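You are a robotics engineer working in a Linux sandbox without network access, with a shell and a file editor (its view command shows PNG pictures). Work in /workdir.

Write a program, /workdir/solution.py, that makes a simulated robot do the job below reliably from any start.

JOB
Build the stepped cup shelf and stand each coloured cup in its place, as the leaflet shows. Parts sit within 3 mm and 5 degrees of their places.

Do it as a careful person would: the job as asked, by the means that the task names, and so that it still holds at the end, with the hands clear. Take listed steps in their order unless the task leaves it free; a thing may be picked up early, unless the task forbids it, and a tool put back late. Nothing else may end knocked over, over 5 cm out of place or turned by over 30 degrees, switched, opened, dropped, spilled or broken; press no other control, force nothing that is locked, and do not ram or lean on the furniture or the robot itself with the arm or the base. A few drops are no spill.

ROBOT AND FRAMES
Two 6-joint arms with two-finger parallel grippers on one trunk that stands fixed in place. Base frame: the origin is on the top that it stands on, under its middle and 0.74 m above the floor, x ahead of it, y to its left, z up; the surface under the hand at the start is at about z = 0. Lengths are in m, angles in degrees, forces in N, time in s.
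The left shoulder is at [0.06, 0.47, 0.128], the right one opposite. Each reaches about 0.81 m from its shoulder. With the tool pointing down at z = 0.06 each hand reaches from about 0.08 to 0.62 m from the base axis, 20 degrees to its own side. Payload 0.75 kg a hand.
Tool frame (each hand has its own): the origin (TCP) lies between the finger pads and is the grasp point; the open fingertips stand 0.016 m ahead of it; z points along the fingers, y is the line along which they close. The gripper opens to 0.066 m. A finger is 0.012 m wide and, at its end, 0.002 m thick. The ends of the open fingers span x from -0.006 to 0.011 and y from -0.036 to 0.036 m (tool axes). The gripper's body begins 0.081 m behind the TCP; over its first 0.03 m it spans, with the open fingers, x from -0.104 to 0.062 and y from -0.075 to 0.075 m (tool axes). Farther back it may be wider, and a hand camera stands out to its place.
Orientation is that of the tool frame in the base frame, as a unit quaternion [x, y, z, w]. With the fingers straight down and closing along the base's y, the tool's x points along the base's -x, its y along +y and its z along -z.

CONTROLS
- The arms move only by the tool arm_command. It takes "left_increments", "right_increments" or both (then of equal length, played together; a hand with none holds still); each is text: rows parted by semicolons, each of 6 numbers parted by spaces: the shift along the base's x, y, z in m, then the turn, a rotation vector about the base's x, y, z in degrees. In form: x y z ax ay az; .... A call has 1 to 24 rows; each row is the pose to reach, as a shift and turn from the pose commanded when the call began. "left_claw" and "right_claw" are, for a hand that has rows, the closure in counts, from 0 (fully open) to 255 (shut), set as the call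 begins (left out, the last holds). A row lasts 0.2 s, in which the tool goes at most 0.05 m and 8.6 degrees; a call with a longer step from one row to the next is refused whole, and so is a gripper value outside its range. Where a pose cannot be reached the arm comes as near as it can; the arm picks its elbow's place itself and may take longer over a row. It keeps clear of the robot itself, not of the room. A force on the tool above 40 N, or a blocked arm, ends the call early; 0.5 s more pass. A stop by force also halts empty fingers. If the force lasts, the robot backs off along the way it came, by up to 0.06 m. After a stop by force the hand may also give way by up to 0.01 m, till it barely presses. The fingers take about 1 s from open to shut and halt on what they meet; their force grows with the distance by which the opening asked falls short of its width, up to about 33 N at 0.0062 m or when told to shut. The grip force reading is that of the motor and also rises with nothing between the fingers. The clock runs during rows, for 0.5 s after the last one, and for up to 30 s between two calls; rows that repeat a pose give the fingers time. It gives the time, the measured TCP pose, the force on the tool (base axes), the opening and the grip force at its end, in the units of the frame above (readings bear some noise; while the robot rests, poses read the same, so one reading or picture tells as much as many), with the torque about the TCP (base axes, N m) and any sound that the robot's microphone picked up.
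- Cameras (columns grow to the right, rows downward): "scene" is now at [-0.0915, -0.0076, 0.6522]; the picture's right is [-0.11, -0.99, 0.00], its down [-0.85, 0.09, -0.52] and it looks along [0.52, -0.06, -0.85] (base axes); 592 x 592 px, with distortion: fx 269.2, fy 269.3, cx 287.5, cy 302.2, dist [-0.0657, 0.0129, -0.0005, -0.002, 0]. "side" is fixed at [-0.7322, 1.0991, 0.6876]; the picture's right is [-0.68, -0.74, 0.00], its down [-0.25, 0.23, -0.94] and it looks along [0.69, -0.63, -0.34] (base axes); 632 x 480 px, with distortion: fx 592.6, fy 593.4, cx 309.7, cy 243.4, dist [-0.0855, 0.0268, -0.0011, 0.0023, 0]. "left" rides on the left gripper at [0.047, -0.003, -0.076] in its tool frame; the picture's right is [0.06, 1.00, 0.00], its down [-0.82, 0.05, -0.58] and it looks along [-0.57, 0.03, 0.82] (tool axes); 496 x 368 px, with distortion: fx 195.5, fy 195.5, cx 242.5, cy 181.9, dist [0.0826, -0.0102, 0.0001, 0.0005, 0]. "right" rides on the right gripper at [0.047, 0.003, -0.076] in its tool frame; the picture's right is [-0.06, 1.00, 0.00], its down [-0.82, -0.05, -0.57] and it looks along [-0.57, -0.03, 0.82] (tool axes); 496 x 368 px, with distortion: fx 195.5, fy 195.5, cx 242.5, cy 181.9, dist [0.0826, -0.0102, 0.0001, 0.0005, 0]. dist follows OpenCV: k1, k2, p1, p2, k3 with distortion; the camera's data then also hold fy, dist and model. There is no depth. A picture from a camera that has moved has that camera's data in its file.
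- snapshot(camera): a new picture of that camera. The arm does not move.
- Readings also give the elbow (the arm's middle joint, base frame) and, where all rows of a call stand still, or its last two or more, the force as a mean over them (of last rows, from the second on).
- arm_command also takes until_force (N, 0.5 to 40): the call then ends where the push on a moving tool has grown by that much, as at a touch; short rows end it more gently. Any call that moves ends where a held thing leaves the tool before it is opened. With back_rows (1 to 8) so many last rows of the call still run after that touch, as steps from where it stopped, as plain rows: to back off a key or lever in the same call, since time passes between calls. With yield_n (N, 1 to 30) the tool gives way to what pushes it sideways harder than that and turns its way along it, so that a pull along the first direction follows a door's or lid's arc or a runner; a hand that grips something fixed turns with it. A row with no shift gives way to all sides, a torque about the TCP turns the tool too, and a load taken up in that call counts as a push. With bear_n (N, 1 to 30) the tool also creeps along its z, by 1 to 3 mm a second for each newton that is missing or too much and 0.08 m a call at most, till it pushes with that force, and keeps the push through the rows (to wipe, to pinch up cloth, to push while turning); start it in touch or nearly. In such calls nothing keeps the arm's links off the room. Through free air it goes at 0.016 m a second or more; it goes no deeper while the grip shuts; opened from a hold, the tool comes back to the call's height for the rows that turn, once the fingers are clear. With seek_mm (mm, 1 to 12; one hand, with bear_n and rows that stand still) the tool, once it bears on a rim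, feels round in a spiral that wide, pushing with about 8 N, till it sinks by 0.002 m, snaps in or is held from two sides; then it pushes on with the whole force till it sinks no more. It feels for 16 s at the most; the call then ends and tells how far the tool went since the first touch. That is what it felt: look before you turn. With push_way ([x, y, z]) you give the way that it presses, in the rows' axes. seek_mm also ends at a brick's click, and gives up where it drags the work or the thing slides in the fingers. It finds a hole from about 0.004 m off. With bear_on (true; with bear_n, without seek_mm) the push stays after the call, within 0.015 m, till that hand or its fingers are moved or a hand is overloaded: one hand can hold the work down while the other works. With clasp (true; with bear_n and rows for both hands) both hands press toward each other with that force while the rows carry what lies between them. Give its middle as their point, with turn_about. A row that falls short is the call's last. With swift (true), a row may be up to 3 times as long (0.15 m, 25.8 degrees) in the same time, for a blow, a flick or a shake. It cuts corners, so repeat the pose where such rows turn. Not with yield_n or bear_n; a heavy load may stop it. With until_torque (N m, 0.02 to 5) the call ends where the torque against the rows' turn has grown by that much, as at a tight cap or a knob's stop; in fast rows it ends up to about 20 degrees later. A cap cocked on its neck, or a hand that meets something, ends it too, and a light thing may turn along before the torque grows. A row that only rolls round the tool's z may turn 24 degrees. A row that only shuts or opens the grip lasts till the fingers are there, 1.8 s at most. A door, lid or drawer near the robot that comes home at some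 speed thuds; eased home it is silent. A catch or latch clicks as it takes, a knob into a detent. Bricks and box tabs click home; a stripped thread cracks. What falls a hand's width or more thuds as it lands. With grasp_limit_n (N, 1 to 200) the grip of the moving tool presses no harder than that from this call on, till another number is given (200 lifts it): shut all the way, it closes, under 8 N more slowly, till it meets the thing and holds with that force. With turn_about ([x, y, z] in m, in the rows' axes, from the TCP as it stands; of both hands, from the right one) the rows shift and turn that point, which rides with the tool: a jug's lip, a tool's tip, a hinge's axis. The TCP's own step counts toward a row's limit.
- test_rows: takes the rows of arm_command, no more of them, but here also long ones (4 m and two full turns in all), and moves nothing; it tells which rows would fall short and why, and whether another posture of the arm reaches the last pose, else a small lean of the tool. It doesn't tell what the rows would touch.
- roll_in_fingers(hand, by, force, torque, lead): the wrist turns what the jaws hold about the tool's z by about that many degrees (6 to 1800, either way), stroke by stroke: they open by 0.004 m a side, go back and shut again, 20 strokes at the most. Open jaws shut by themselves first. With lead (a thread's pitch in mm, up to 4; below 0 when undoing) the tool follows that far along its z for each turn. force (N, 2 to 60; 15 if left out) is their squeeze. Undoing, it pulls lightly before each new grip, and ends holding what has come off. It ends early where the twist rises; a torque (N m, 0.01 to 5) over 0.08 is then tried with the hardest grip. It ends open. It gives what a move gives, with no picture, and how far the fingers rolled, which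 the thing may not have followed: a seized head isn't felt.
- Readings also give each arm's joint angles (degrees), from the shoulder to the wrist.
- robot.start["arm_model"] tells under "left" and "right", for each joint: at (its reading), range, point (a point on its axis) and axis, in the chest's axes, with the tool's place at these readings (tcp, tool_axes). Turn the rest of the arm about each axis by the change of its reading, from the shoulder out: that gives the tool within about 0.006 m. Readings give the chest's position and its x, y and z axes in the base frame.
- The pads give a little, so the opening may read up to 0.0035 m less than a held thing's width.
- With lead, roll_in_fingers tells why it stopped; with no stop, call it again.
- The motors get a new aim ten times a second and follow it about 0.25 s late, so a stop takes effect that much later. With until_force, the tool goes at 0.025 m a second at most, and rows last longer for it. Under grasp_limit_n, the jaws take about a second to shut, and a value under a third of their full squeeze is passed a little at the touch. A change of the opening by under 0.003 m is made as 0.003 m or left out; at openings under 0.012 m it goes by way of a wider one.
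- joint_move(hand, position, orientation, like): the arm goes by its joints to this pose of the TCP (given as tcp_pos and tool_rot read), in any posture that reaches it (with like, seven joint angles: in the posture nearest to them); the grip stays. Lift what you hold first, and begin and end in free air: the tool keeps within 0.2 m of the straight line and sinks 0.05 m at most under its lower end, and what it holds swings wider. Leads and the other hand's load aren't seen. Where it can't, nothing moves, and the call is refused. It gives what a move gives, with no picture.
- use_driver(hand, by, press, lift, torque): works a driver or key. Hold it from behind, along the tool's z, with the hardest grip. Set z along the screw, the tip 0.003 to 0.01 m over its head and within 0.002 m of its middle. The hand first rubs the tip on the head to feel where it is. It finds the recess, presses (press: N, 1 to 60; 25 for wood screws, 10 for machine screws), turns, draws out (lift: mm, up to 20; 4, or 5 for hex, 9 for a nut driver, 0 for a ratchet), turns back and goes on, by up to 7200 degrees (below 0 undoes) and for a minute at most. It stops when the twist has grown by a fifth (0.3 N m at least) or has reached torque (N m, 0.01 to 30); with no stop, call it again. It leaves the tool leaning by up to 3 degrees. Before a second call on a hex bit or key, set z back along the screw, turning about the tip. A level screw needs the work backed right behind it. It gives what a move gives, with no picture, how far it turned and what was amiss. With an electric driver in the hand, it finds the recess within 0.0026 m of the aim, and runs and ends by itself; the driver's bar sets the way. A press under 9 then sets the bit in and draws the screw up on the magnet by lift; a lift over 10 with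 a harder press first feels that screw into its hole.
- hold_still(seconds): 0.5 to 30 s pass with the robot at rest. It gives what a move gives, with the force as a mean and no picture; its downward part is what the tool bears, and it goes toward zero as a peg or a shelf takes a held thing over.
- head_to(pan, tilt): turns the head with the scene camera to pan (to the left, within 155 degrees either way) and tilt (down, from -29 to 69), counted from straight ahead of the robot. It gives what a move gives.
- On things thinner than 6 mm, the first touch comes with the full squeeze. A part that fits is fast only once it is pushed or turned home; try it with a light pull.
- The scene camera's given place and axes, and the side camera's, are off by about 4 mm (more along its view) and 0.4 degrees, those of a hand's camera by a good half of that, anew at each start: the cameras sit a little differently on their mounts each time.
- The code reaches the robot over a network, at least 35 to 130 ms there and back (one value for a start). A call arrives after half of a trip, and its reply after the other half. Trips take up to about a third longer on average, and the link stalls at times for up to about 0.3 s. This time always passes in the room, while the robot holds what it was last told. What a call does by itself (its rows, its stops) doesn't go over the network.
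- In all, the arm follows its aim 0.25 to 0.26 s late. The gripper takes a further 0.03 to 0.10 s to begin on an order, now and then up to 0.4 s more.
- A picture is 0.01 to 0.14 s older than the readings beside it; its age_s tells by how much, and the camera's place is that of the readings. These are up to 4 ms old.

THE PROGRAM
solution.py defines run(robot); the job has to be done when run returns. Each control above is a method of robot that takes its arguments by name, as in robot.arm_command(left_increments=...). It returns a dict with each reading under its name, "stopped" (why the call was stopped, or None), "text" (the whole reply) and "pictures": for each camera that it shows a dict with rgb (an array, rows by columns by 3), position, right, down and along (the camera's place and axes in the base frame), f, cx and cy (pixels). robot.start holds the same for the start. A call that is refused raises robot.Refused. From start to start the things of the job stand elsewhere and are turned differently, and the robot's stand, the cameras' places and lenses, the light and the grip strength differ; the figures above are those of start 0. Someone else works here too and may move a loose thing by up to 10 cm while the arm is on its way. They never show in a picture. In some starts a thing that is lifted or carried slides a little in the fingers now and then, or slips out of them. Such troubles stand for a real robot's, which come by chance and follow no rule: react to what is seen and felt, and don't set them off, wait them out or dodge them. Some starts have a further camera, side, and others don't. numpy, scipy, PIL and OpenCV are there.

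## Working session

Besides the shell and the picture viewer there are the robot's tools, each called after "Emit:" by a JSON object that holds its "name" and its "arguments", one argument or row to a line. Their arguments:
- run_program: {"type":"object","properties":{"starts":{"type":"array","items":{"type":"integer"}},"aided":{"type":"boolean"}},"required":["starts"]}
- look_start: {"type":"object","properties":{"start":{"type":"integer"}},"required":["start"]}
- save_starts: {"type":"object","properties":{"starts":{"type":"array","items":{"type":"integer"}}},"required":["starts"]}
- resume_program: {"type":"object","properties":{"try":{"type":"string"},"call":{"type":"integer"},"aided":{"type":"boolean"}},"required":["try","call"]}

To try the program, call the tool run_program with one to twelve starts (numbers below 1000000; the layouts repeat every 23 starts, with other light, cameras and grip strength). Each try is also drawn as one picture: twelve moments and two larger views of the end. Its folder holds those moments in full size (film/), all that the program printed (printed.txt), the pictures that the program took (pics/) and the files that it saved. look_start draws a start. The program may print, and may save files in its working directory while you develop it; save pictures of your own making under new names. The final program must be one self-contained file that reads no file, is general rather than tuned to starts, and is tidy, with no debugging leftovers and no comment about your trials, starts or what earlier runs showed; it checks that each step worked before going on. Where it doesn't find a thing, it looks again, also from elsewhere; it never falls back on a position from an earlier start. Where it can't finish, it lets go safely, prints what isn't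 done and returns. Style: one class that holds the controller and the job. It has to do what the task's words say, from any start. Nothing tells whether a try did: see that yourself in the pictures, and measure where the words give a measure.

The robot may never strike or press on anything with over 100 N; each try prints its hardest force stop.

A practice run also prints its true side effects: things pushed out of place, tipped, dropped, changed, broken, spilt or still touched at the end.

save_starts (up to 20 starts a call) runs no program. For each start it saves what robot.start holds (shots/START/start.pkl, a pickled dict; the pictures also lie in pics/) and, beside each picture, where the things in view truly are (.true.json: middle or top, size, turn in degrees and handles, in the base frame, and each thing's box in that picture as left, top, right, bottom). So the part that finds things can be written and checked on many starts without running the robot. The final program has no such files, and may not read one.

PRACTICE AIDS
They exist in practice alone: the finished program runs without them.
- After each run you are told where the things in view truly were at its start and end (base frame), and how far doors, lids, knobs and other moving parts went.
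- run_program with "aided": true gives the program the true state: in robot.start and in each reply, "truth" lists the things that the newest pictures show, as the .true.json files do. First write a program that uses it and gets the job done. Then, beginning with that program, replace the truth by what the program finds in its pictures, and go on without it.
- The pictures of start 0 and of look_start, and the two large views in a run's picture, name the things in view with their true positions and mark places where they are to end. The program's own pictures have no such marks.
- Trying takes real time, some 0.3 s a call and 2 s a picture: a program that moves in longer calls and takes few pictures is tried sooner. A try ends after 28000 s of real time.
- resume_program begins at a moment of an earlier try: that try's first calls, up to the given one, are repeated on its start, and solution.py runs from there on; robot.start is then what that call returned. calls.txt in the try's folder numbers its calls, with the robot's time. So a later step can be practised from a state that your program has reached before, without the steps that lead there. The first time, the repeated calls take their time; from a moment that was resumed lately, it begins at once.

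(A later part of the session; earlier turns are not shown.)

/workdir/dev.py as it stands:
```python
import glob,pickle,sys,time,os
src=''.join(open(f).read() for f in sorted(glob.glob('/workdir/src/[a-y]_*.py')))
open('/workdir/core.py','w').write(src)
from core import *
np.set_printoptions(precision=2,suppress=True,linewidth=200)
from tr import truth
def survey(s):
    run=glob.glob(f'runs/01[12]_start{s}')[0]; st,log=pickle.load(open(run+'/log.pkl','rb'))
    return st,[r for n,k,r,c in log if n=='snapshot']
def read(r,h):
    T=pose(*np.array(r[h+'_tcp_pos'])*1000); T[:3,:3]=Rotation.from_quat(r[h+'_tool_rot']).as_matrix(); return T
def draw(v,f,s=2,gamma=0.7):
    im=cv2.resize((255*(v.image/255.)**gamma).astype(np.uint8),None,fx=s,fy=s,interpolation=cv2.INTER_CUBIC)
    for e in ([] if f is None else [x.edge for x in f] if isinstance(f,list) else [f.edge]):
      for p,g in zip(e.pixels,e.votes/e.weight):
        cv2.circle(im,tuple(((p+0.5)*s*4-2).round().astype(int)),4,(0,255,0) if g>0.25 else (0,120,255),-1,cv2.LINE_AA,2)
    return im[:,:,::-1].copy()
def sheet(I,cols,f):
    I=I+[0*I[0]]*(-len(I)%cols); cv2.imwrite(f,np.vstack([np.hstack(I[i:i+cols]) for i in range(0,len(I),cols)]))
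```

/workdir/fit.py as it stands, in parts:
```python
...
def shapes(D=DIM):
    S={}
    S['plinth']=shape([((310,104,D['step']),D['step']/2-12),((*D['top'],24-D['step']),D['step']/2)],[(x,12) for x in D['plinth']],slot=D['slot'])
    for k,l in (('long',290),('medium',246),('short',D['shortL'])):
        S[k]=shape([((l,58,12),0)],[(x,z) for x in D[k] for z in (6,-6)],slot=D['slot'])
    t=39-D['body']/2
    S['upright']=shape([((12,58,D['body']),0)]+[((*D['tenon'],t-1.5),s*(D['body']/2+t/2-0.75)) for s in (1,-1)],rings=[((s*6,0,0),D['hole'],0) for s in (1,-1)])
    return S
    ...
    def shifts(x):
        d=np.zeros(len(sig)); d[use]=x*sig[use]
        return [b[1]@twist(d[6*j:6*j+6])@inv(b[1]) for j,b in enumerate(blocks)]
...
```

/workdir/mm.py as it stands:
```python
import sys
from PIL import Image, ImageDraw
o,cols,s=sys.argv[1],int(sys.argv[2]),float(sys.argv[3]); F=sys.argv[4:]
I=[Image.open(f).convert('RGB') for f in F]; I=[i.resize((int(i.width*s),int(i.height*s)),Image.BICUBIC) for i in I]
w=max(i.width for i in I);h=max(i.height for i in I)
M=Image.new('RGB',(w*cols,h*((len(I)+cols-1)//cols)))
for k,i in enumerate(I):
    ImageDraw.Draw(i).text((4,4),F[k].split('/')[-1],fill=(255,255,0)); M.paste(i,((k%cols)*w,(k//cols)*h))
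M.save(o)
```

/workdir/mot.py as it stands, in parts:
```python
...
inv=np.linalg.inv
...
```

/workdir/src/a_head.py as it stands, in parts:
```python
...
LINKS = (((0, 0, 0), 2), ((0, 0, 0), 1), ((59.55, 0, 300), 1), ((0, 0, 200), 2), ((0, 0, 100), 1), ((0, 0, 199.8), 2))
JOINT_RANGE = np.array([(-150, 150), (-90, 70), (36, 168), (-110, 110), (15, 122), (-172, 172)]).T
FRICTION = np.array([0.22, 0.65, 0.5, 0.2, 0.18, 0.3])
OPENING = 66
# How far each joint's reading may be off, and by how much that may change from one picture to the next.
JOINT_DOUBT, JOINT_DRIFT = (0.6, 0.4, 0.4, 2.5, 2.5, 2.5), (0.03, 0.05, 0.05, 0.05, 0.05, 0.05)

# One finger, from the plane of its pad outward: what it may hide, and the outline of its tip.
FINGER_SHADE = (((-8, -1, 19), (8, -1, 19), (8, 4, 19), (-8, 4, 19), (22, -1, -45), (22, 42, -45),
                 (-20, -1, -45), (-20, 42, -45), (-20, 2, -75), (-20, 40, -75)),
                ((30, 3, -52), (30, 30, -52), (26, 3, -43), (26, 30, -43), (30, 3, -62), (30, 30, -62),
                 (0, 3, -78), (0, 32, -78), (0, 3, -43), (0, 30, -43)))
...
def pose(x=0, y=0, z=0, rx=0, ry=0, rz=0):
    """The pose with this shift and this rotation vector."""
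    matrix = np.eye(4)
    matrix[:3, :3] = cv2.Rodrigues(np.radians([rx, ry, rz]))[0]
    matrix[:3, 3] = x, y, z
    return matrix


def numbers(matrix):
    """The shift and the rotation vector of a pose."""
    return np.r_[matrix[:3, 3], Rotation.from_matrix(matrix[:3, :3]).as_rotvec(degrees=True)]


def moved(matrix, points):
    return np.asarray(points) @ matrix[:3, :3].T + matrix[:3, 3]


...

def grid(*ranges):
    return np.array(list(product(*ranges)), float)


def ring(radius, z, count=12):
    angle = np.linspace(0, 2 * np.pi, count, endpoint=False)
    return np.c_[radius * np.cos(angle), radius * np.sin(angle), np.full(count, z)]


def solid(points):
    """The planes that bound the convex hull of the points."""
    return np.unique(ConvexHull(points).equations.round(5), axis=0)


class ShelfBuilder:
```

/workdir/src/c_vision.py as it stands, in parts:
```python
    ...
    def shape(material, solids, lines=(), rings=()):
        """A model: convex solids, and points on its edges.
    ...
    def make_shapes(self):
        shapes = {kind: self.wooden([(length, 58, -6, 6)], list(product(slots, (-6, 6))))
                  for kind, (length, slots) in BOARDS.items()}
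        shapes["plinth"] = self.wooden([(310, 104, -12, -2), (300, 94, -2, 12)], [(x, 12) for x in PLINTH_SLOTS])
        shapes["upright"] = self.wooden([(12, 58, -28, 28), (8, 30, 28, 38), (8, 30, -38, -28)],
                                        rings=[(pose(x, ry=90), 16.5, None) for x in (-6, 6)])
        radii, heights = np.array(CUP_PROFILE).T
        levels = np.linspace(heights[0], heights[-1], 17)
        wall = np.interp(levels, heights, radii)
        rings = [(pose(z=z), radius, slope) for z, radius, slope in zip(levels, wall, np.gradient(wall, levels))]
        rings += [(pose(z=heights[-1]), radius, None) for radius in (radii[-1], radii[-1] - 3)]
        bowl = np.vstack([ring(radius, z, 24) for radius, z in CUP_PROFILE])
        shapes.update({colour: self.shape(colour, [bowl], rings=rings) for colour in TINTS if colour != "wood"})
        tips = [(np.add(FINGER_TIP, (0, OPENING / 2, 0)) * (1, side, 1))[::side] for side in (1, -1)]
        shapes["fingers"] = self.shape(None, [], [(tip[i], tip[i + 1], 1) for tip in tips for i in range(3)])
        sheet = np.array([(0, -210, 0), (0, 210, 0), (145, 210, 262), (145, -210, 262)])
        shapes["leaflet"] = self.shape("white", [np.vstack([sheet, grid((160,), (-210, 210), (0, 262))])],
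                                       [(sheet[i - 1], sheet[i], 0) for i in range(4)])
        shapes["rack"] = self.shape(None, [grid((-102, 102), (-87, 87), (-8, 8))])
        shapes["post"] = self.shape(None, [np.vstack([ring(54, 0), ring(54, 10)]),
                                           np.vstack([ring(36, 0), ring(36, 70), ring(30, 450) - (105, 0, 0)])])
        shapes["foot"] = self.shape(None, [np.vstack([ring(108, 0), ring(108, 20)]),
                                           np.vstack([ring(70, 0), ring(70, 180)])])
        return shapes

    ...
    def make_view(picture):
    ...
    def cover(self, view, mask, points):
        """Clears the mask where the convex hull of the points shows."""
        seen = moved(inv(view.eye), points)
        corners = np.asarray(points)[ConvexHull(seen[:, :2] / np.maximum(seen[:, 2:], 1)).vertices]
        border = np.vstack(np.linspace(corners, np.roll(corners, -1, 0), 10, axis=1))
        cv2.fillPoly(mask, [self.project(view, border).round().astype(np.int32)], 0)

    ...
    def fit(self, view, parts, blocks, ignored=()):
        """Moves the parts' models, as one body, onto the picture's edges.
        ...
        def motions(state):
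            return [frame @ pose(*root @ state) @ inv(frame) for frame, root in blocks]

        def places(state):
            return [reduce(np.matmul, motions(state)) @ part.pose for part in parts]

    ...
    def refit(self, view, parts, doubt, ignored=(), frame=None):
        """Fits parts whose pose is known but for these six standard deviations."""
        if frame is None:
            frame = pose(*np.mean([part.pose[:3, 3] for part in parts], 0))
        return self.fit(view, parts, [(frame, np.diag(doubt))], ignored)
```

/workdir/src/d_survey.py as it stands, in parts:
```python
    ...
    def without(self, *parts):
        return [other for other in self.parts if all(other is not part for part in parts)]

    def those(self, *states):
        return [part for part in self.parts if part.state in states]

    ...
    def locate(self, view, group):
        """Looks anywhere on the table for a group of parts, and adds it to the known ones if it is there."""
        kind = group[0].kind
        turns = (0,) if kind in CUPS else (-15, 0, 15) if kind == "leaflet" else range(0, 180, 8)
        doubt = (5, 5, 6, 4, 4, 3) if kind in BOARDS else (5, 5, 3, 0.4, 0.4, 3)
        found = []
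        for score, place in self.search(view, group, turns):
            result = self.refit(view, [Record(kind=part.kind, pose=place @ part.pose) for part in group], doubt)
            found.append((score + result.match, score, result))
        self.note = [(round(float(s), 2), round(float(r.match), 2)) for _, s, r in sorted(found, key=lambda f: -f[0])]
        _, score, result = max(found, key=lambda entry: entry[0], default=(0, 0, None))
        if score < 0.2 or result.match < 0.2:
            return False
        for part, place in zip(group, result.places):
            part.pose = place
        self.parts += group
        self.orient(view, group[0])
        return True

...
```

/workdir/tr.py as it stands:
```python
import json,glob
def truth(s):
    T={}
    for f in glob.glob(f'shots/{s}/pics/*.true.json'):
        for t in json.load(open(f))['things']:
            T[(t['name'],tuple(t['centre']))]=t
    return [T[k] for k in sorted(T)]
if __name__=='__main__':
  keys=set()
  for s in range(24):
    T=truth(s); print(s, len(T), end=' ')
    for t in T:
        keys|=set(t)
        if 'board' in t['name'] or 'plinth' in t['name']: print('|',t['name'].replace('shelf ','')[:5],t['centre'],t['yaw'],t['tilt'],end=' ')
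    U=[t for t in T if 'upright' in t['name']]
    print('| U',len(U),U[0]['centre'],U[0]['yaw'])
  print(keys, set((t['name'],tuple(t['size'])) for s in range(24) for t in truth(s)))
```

```bash
cd /workdir && sed -i "s|^open('/workdir/core.py','w').write(src)|if open('/workdir/core.py').read()!=src: open(f'/workdir/core{os.getpid()}','w').write(src); os.replace(f'/workdir/core{os.getpid()}','/workdir/core.py')|" dev.py; export OMP_NUM_THREADS=1 OPENBLAS_NUM_THREADS=1; python3 t11.py $(seq 12 17) > v/o1.txt & python3 t11.py $(seq 18 22) > v/o2.txt; wait; cat v/o1.txt v/o2.txt | sed 's/|bl.*|ye/|ye/; s/|pl.*|lo/|lo/'; python3 mm.py v/a.png 2 0.9 v/d{2,12,4,7}.png
```

```text
12 |le 46/80 |lo 82/59 e8 o11,7 |up 65/38 e8 |me 45/42 46/31 e16 o1,-2 |sh 80/46 |ye 60/42 e9 |wh 56/50 61/45 |wh 61/45 48/18 e16 4s
13 |le 54/78 |lo 80/60 64/28 e9 o8,7 |up 72/41 e11 |me 76/40 57/9 e10 o-1,1 |sh 82/47 73/47 |ye 58/25 e7 |wh 67/54 57/31 e5 |wh 57/31 56/16 4s
14 |le 51/38 35/7 |lo 85/55 72/32 e4 o7,9 |up 62/34 e5 |me 82/49 58/21 e6 o-0,3 |sh 78/59 |ye 65/43 e4 |wh 65/46 62/38 e6 |wh 62/38 61/9 4s
15 |le 52/77 |lo 74/52 69/30 e8 o2,4 |up 65/39 e8 |me 79/37 59/20 e11 o-1,4 |sh 84/58 |ye 64/46 e4 |wh 60/49 50/31 e6 |wh 50/31 52/10 3s
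16 |le 49/80 35/10 |lo 84/62 70/37 e9 o6,12 |up 59/37 e5 |me 82/57 63/7 e24 o1,-2 |sh 82/38 |ye 63/33 e7 |wh 60/45 57/43 e5 |wh 57/43 60/5 4s
17 |le 52/78 |lo 83/64 74/21 e9 o17,6 |up 69/38 e12 |me 83/25 62/16 e8 o-4,5 |sh 84/50 |ye 65/31 e6 |wh 59/37 58/30 |wh 58/30 e16 3s
18 |le 50/44 35/13 |lo 79/66 78/40 e5 o13,8 |up 66/45 e7 |me 77/36 62/35 e2 o-1,10 |sh 81/48 |ye 64/39 e3 |wh 69/54 70/46 e5 |wh 70/46 59/13 4s
19 |le 51/79 |lo 84/65 68/24 e7 o16,6 |up 51/31 39/14 |me 77/41 59/18 e9 o-0,3 |sh 82/50 |ye 55/33 e1 |wh 50/44 55/38 |wh 55/38 61/16 e11 4s
20 |le 50/80 |lo 87/67 71/17 e6 o16,7 |up 69/43 e3 |me 81/34 62/1 e5 o-2,8 |sh 85/54 |ye 61/48 e4 |wh 61/46 56/39 |wh 56/39 46/12 e2 3s
21 |le 50/79 35/8 |lo 80/57 69/33 e15 o4,6 |up 68/37 e9 |me 77/48 60/13 e15 o-0,2 |sh 81/65 |ye 63/32 e14 |wh 60/50 58/46 |wh 58/46 54/6 e5 4s
22 |le 47/80 |lo 85/60 67/27 e8 o11,5 |up 65/43 e10 |me 77/55 68/25 e11 o2,-2 |sh 78/47 |ye 66/47 e6 |wh 58/53 59/41 |wh 59/41 55/24 e14 3s
```

View /workdir/v/a.png

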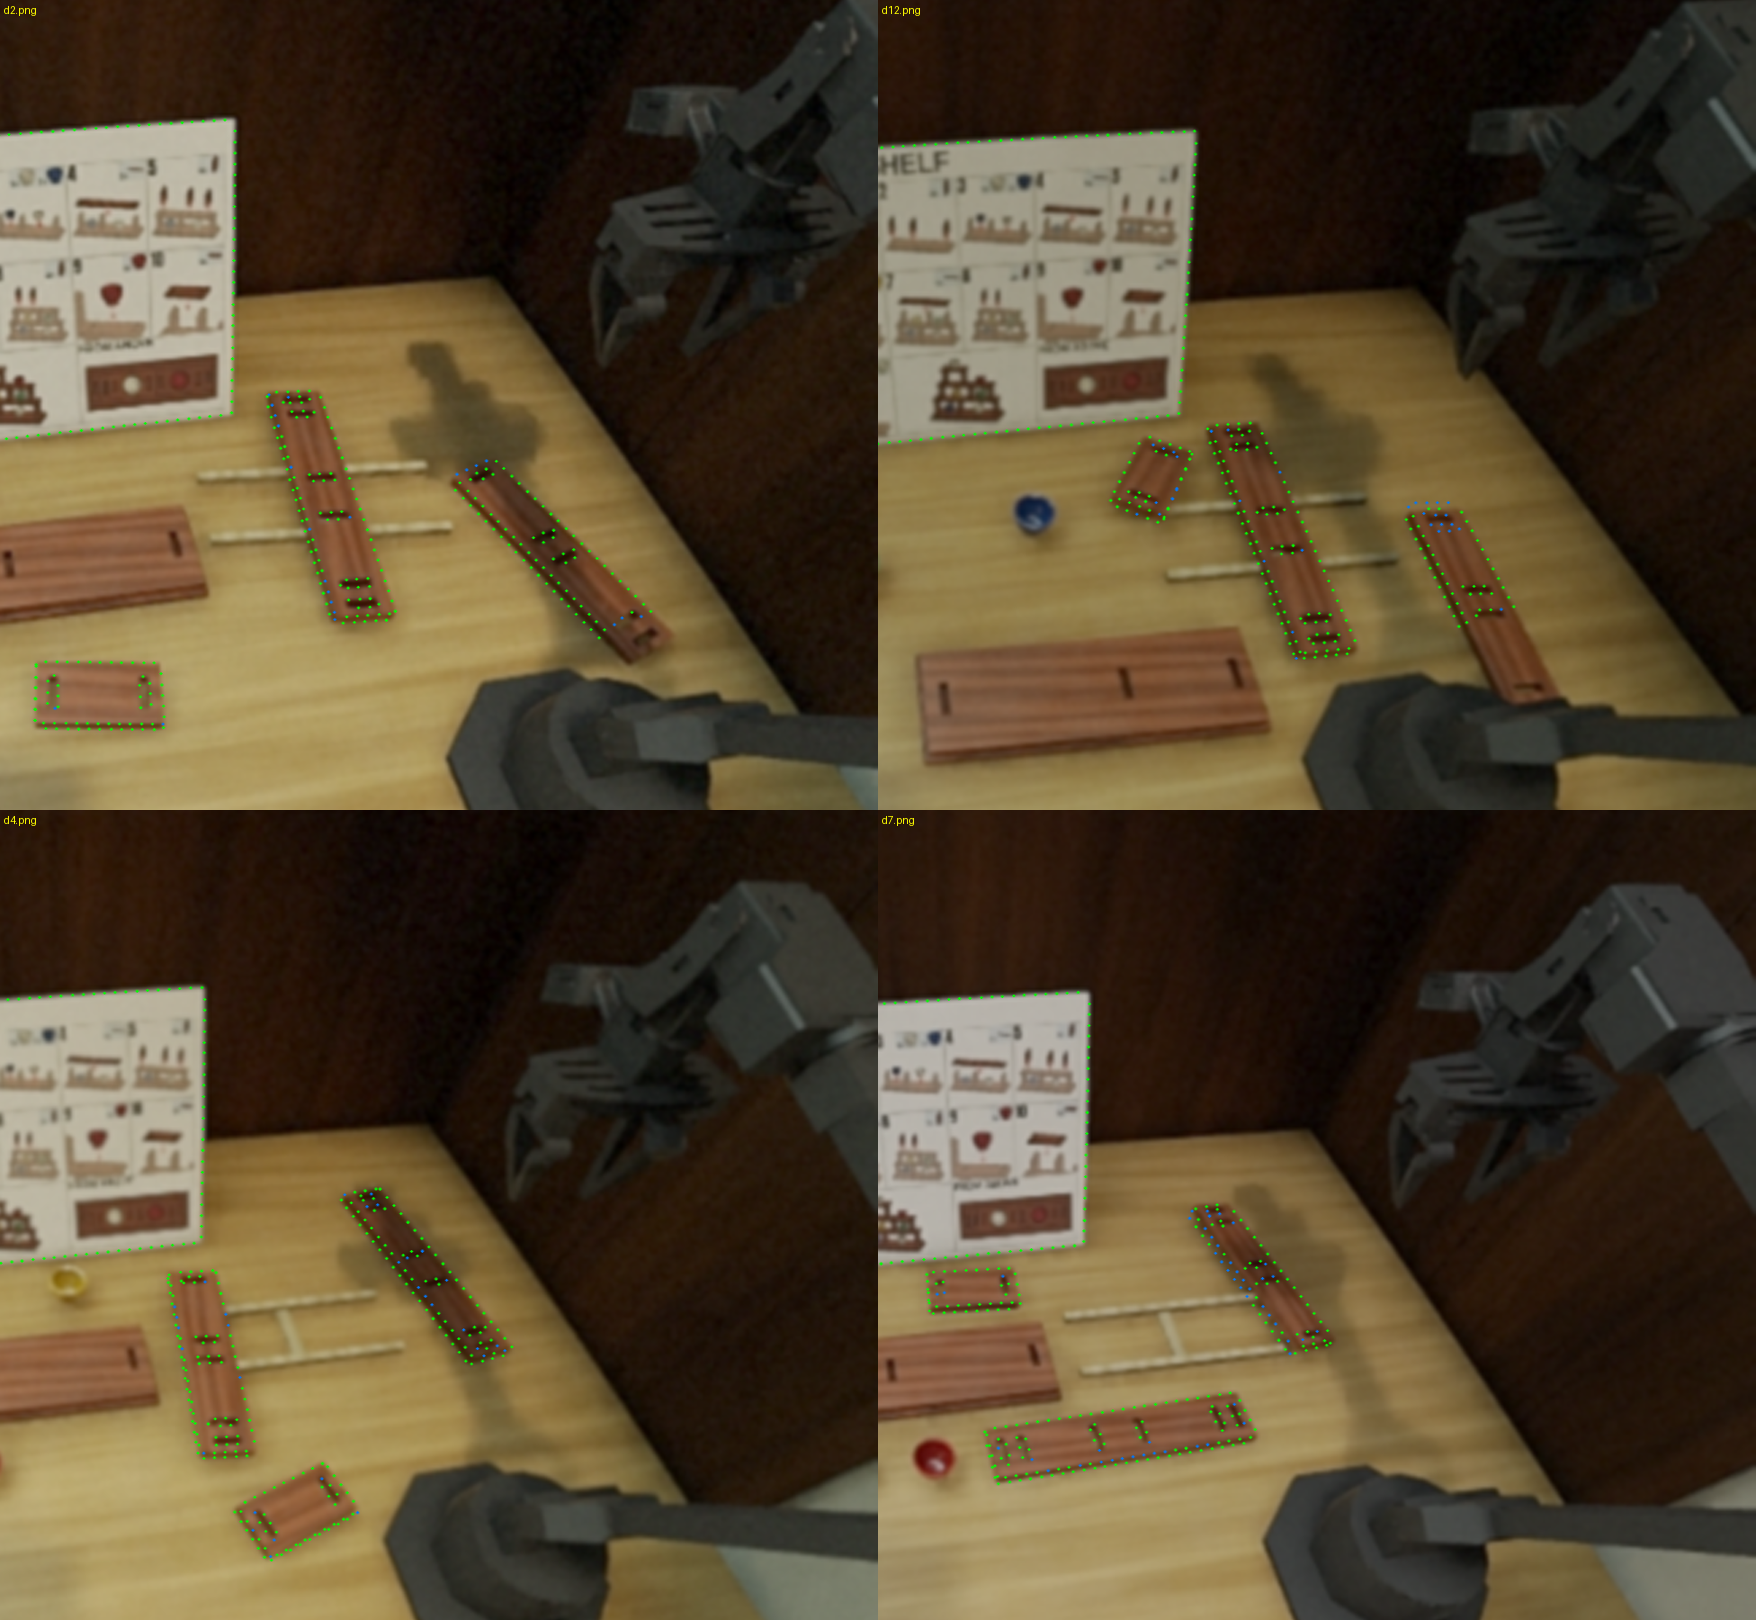

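```bash
cd /workdir && python3 - <<'E'
s=open('/workdir/src/c_vision.py').read()
a=s.index('        shapes["post"]'); b=s.index("        return shapes")
s=s[:a]+'''        shapes["post"] = self.shape(None, [drum(54, 10), np.vstack([drum(36, 70), ring(30, 450) - (105, 0, 0)])])
        shapes["foot"] = self.shape(None, [drum(108, 20), drum(64, 85), drum(40, 150)])
'''+s[b:]
open('/workdir/src/c_vision.py','w').write(s)
s=open('/workdir/src/a_head.py').read()
s=s.replace('''def solid(points):''','''def drum(radius, height):
    return np.vstack([ring(radius, 0), ring(radius, height)])


def solid(points):''')
open('/workdir/src/a_head.py','w').write(s)
s=open('/workdir/src/d_survey.py').read()
s=s.replace("result.match < 0.2:","result.match < 0.15:")
open('/workdir/src/d_survey.py','w').write(s)
E
cat > src/b_init.py <<'E'
    """Looks, plans and moves the two arms till the shelf stands."""

    def __init__(self, robot):
        self.robot = robot
        self.shapes = self.make_shapes()
        self.arms = [self.make_arm("left", 1), self.make_arm("right", -1)]
        self.plinth = Record(kind="plinth", state="built", pose=pose(z=12), step=None)
        self.parts = [Record(kind=kind, state="fixed", pose=pose(x, y), step=None)
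                      for kind, x, y in (("post", 0, 0), ("foot", 60, 470), ("foot", 60, -470))]
        self.walls = np.zeros((0, 3))
        self.table = self.bare = self.clutter = self.site = None
        # The uncertainty of both arms' joint offsets and of the shelf's shift and turn.
        self.covariance = np.diag(np.r_[JOINT_DOUBT, JOINT_DOUBT, 8, 8, 1.5] ** 2)

E
cat > src/e_arm.py <<'E'
    # ------------------------------------------------------------------ the arms

    def make_arm(self, name, side):
        arm = Record(name=name, shoulder=pose(60, 470 * side, 128), offsets=np.zeros(6), bias=np.zeros(6),
                     fix=np.eye(4), shifts=[], held=None, grip=None, adrift=False)
        self.heed(arm, self.robot.start)
        arm.mount = inv(self.frames(arm, arm.joints)[-1]) @ self.make_view(self.robot.start["pictures"][name]).eye
        arm.command = self.frames(arm, arm.joints - self.sag(arm, arm.joints))[-1]
        return arm

    @staticmethod
    def frames(arm, joints):
        frames = [arm.shoulder]
        for (link, axis), angle in zip(LINKS, joints):
            frames.append(frames[-1] @ pose(*link, *np.eye(3)[axis] * angle))
        return frames[1:]

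    @staticmethod
    def inverse(arm, tool):
        """The joint angles for a pose; out of reach, the elbow's angle leaves its range."""
        wrist = tool[:3, 3] - LINKS[5][0][2] * tool[:3, 2] - arm.shoulder[:3, 3]
        (ahead, _, rise), lower = LINKS[2][0], LINKS[3][0][2] + LINKS[4][0][2]
        upper, skew = np.hypot(ahead, rise), np.arctan2(ahead, rise)
        bend = np.arccos(np.clip((wrist @ wrist - upper ** 2 - lower ** 2) / (2 * upper * lower), -1, 1))
        lean = np.arctan2(norm(wrist[:2]), wrist[2]) - np.arctan2(lower * np.sin(bend), upper + lower * np.cos(bend))
        waist, shoulder, elbow = np.degrees([np.arctan2(wrist[1], wrist[0]), lean - skew, bend + skew])
        rest = (pose(rz=waist) @ pose(ry=shoulder + elbow)).T @ tool
        return np.r_[waist, shoulder, elbow, np.degrees([np.arctan2(rest[1, 2], rest[0, 2]),
                                                         np.arccos(np.clip(rest[2, 2], -1, 1)),
                                                         np.arctan2(rest[2, 1], -rest[2, 0])])]

    def sag(self, arm, joints):
        """How far the soft joints give under the arm's weight."""
        frames = self.frames(arm, joints)
        moment = 0.4 * np.cross(frames[5][:3, 2], (0, 0, -1))
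        upper, lower = np.sin(np.radians([joints[1] + 11, joints[1] + joints[2]]))
        return np.array([0, 1.2 * upper + 0.6 * lower, 0.5 * lower, moment @ frames[3][:3, 2], moment @ frames[4][:3, 1], 0])

    def tool(self, arm):
        """Where the tool truly is, as far as the pictures have told."""
        return arm.fix @ self.frames(arm, arm.joints + arm.offsets)[-1]

    def solve(self, arm, tool):
        """What the joints read when the tool truly has this pose."""
        return self.inverse(arm, inv(arm.fix) @ tool) - arm.offsets

    def heed(self, arm, reply):
        read = pose(*np.multiply(reply[arm.name + "_tcp_pos"], 1000))
        read[:3, :3] = Rotation.from_quat(reply[arm.name + "_tool_rot"]).as_matrix()
        arm.joints, arm.width = self.inverse(arm, read), reply[arm.name + "_width"] * 1000
        if arm.held:
            arm.held.pose = self.tool(arm) @ arm.grip

    def send(self, arm, poses, **options):
        """Commands the poses, one to a row."""
        for first in range(0, len(poses), 24):
            batch = poses[first:first + 24]
            rows = [np.r_[(aim - arm.command)[:3, 3] / 1000, numbers(aim @ inv(arm.command))[3:]] for aim in batch]
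            text = "; ".join(" ".join(f"{number:.5f}" for number in row) for row in rows)
            reply = self.robot.arm_command(**{arm.name + "_increments": text}, **options)
            self.heed(arm, reply)
            arm.command = batch[-1]
            if reply["stopped"]:
                arm.command, arm.adrift = self.frames(arm, arm.joints - self.sag(arm, arm.joints) + arm.bias)[-1], True
                raise RuntimeError(f"the {arm.name} arm was stopped: {reply['stopped']}")

    def drive(self, arm, path):
        """Runs the arm through joint readings, commanding as much more as weight and friction take."""
        poses, push = [arm.command], np.zeros(6)
        for before, joints in zip([arm.joints, *path], path):
            push = np.clip(push + 4 * (joints - before), -FRICTION, FRICTION)
            aim = self.frames(arm, joints - self.sag(arm, joints) + arm.bias + push)[-1]
            poses += between(poses[-1], aim, 45, 8)
        self.send(arm, poses[1:])

    def follow(self, arm, stops, step=15):
        """Moves the tool on straight lines through the poses."""
        stops = [self.tool(arm), *stops]
        self.drive(arm, [self.solve(arm, tool) for a, b in zip(stops, stops[1:]) for tool in between(a, b, step, 4)])

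    def miss(self, arm, target):
        """How far what the hand holds, or else the fingertips, are from where the target pose puts them."""
        points = moved(arm.grip, self.shapes[arm.held.kind].points) if arm.held else grid((0,), (-30, 30), (16,))
        error = moved(self.tool(arm), points) - moved(target, points)
        return norm(error[:, :2], axis=1).max(), error[:, 2].mean()

    def settle(self, arm, target, tolerance):
        """Moves through free air to the pose, and again while the readings are too far off."""
        for _ in range(5):
            self.follow(arm, [target])
            arm.bias = np.clip(arm.bias + 0.3 * (self.solve(arm, target) - arm.joints), -1, 1)
            aside, above = self.miss(arm, target)
            if aside < tolerance and abs(above) < 2:
                return

    def claw(self, arm, opening, force=200):
        self.send(arm, [arm.command], grasp_limit_n=force, **{arm.name + "_claw": round(255 * (1 - opening / OPENING))})

    # ------------------------------------------------------------------ keeping clear

    def obstacles(self, parts):
        """The planes of all the parts' solids, the table and the walls, and where each solid's planes begin."""
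        solids = [planes @ inv(part.pose) for part in parts for planes in self.shapes[part.kind].solids]
        solids += [np.array([[-x, -y, 0, 10 - offset]]) for x, y, offset in self.walls] + [np.array([[0, 0, 1, 20]])]
        return np.vstack(solids), np.cumsum([0] + [len(planes) for planes in solids[:-1]])

    @staticmethod
    def gaps(points, obstacles):
        """How far the points stay from each solid."""
        planes, starts = obstacles
        return np.maximum.reduceat(planes[:, :3] @ points.T + planes[:, 3:], starts).min(1)

    def hand_points(self, opening, kind=None, grip=None):
        """Points all over the gripper and what it holds, in the tool's frame."""
        fingers = [grid((low, high), side * (opening / 2 + np.array([0, thick])), (z,))
                   for low, high, thick, z in FINGER_BODY for side in (1, -1)]
        load = [moved(grip, self.shapes[kind].points[::14])] if kind else []
        return np.vstack([*fingers, *load, GRIPPER_BODY])

    def clearance(self, arm, joints, points, obstacles):
        frames = self.frames(arm, joints + arm.offsets)
        return self.gaps(moved(arm.fix, np.vstack([moved(frames[5], points), moved(frames[3], FOREARM)])), obstacles).min()

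    def slack(self, joints):
        return min((joints - JOINT_RANGE[0]).min(), (JOINT_RANGE[1] - joints).min())

    def ease(self, arm, tool, points, obstacles, lifts=(0, HOVER)):
        """How well the tool can take a pose and rise from it: 1 with room to spare, below 0 not at all."""
        postures = [self.solve(arm, pose(z=lift) @ tool) for lift in lifts]
        ease = min(1, *(self.slack(joints) / 15 for joints in postures))
        if ease > 0:
            ease = min(ease, *((self.clearance(arm, joints, points, obstacles) - 2) / 15 for joints in postures))
        return ease

    def raised(self, arm, tool, height):
        """The joints for the pose lifted to a height, and drawn toward the shoulder as far as that takes."""
        tool = pose(z=max(height - tool[2, 3], 0)) @ tool
        inward = (arm.shoulder - tool)[:2, 3]
        for _ in range(40):
            if self.solve(arm, tool)[2] > JOINT_RANGE[0, 2]:
                break
            tool = pose(*inward * 0.015) @ tool
        return self.solve(arm, tool)

    def travel(self, arm, target, lowest=100):
        """Brings the tool to a pose, over the height at which it keeps clearest of everything."""
        if arm.adrift:
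            self.take_bearings(arm)
        if target[1, 3] != PARKING[1] * np.sign(arm.shoulder[1, 3]):
            self.park(self.arms[arm is self.arms[0]])
        points = self.hand_points(arm.width, arm.held and arm.held.kind, arm.grip)
        obstacles, start, ways = self.obstacles(self.without(arm.held)), self.tool(arm), []
        for height in range(lowest, 400, 35):
            stops = [arm.joints, self.raised(arm, start, height), self.raised(arm, target, height), self.solve(arm, target)]
            path = [joints for a, b in zip(stops, stops[1:])
                    for joints in np.linspace(a, b, 2 + int(norm((b - a) / (3, 3, 3.3, 5, 5, 5))))[1:]]
            path = path[:-1] + [(path[-2] + path[-1]) / 2, path[-1]]
            room = np.array([self.clearance(arm, joints, points, obstacles) for joints in path])
            ways.append(((np.maximum(25 - room, 0) ** 3).sum() / 100 + len(path), room.min(), path))
            if room.min() > 25:
                break
        _, self.note3, path = min(ways, key=lambda way: way[0])
        self.drive(arm, path)

    def take_bearings(self, arm):
        """After a stop the commanded pose is not known; a move by the joints sets it."""
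        aim = pose(z=10) @ arm.command
        self.heed(arm, self.robot.joint_move(hand=arm.name, position=list(aim[:3, 3] / 1000),
                                             orientation=list(Rotation.from_matrix(aim[:3, :3]).as_quat())))
        arm.command, arm.adrift = aim, False

    def park(self, arm):
        """Takes the arm out of the other's way and out of the head camera's view."""
        parked = pose(PARKING[0], PARKING[1] * np.sign(arm.shoulder[1, 3]), PARKING[2], ry=180)
        if norm((self.tool(arm) - parked)[:3, 3]) > 30:
            self.travel(arm, parked, 100 if self.table is not None else 300)

    # ------------------------------------------------------------------ the hand cameras

    def hand_view(self, arm):
        """A picture from the hand, with the fingers masked; the first ones tell how the camera sits."""
        view = self.make_view(self.robot.snapshot(camera=arm.name)["pictures"][arm.name])
        arm.joints, arm.fix = self.inverse(arm, view.eye @ inv(arm.mount)), np.eye(4)
        tool = self.tool(arm)
        if arm.width > OPENING - 0.5 and len(arm.shifts) < 3:
            view.eye = tool @ arm.mount
            result = self.refit(view, [Record(kind="fingers", pose=tool)], (2.5, 2.5, 2.5, 0, 0, 0), frame=tool)
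            if result.match > 0.45:
                arm.shifts.append(numbers(inv(result.places[0]) @ tool)[:3])
        view.eye = tool @ pose(*np.median(arm.shifts or [(0, 0, 0)], 0)) @ arm.mount
        for piece, side in product(FINGER_SHADE, (1, -1)):
            self.cover(view, view.free, moved(tool, np.add(piece, (0, arm.width / 2, 0)) * (1, side, 1)))
        return view

    def register(self, arm, view):
        """Sets the camera's pose by the shelf, and learns the joints' offsets from that as a Kalman filter does."""
        shelf, eye = self.those("built"), pose(*view.eye[:3, 3])
        by_joints, by_shelf = np.zeros((2, 6, 15))
        for i, (frame, (_, axis)) in enumerate(zip(self.frames(arm, arm.joints + arm.offsets), LINKS)):
            turn = -frame[:3, axis]
            by_joints[:, i + 6 * (arm is self.arms[1])] = np.r_[np.radians(np.cross(turn, (eye - frame)[:3, 3])), turn]
        by_shelf[[0, 1, 5], [12, 13, 14]] = 1
        for stray in (0.4, 8):
            root = np.linalg.cholesky(self.covariance + np.diag(np.r_[JOINT_DRIFT, JOINT_DRIFT, stray, stray, stray / 3] ** 2))
            result = self.fit(view, shelf, [(eye, np.c_[by_joints @ root, np.diag((1, 1, 1, 0.25, 0.25, 0.25))]),
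                                            (pose(*self.plinth.pose[:3, 3]), np.c_[by_shelf @ root, np.zeros((6, 6))])])
            if result.count < 40:
                return None
            if result.match > 0.3:
                break
        else:
            return False
        camera = inv(self.tool(arm)) @ view.eye
        self.covariance = root @ result.spread[:15, :15] @ root.T
        for each, change in zip(self.arms, (root @ result.state[:15])[:12].reshape(2, 6)):
            each.offsets += change
        for part in shelf:
            part.pose = result.motions[1] @ part.pose
        view.eye = inv(result.motions[0]) @ view.eye
        arm.fix = view.eye @ inv(self.tool(arm) @ camera)
        return True

    def look(self, arm, *focus):
        """Takes a picture from the hand and brings what is held, the shelf and the loose things nearby up to date."""
        view = self.hand_view(arm)
        if arm.held:
            tool = self.tool(arm)
            arm.held.pose = tool @ arm.grip
            result = self.refit(view, [arm.held], (4, 0.8, 4, 1.2, 5, 1.2), frame=tool @ pose(z=8))
            view.load_seen = result.match > 0.25
            if view.load_seen:
                arm.held.pose, arm.grip = result.places[0], inv(tool) @ result.places[0]
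        view.shelf_seen = self.those("built") and norm((self.plinth.pose - view.eye)[:2, 3]) < 380 and self.register(arm, view)
        if arm.held:
            arm.held.pose = self.tool(arm) @ arm.grip
        for group in [self.those("racked"), *([part] for part in self.those("loose"))]:
            if group and min(norm((part.pose - view.eye)[:3, 3]) for part in group) < 330 and not any(group[0] is part for part in focus):
                result = self.refit(view, group, (6, 6, 1.5, 0.7, 0.7, 2))
                if result.count > 25 and result.match > 0.35:
                    for part, place in zip(group, result.places):
                        part.pose = place
        return view

E
python3 - <<'E'
s=open('/workdir/src/a_head.py').read()
s=s.replace('''def grid(*ranges):''','''def between(start, end, shift, turn):
    """Poses along the straight way from one pose to another, no more than this shift and turn apart."""
    way, spin = (end - start)[:3, 3], numbers(inv(start) @ end)[3:]
    count = 1 + int(max(norm(way) / shift, norm(spin) / turn))
    return [pose(*way * share) @ start @ pose(0, 0, 0, *spin * share) for share in np.arange(1, count + 1) / count]


def grid(*ranges):''')
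s=s.replace('''class ShelfBuilder:''','''# Points on the gripper's body, in the tool's frame, and on the forearm.
GRIPPER_BODY = np.vstack([grid(np.linspace(-45, 62, 8), np.linspace(-75, 75, 7), (-81,)),
                          grid(np.linspace(-104, 62, 7), (-45, -15, 15, 45), (-85, -111)),
                          grid((-104, -45, 10, 70), (-55, 0, 55), (-150,)), ring(45, -200, 8)])
FOREARM = np.vstack([ring(38, z, 8) for z in (100, 50, 0, -60, -120)])


class ShelfBuilder:''')
s=s.replace("OPENING = 66\n","OPENING = 66\nHOVER = 50\nPARKING = (280, 480, 300)\n")
open('/workdir/src/a_head.py','w').write(s)
E
export OMP_NUM_THREADS=1 OPENBLAS_NUM_THREADS=1; python3 -c "import dev"; python3 t11.py $(seq 0 11) > v/o1.txt & python3 t11.py $(seq 12 22) > v/o2.txt; wait; cat v/o1.txt v/o2.txt | grep -c MISS;  cat v/o1.txt v/o2.txt | sed 's/|sh.*//; s/|le.*|up/|up/' | egrep '^(2|12|19) '; python3 mm.py v/a.png 4 1 v/w{0,1,5,6,7,9,12,13,15,18,19,22}.png
```

```text
0
2 |up 69/45 e5 |me 80/57 e3 o9,-1 
12 |up 65/38 e8 |me 62/35 52/31 e31 o0,-5 
19 |up 51/31 39/14 |me 77/41 59/18 e9 o-0,3 
```

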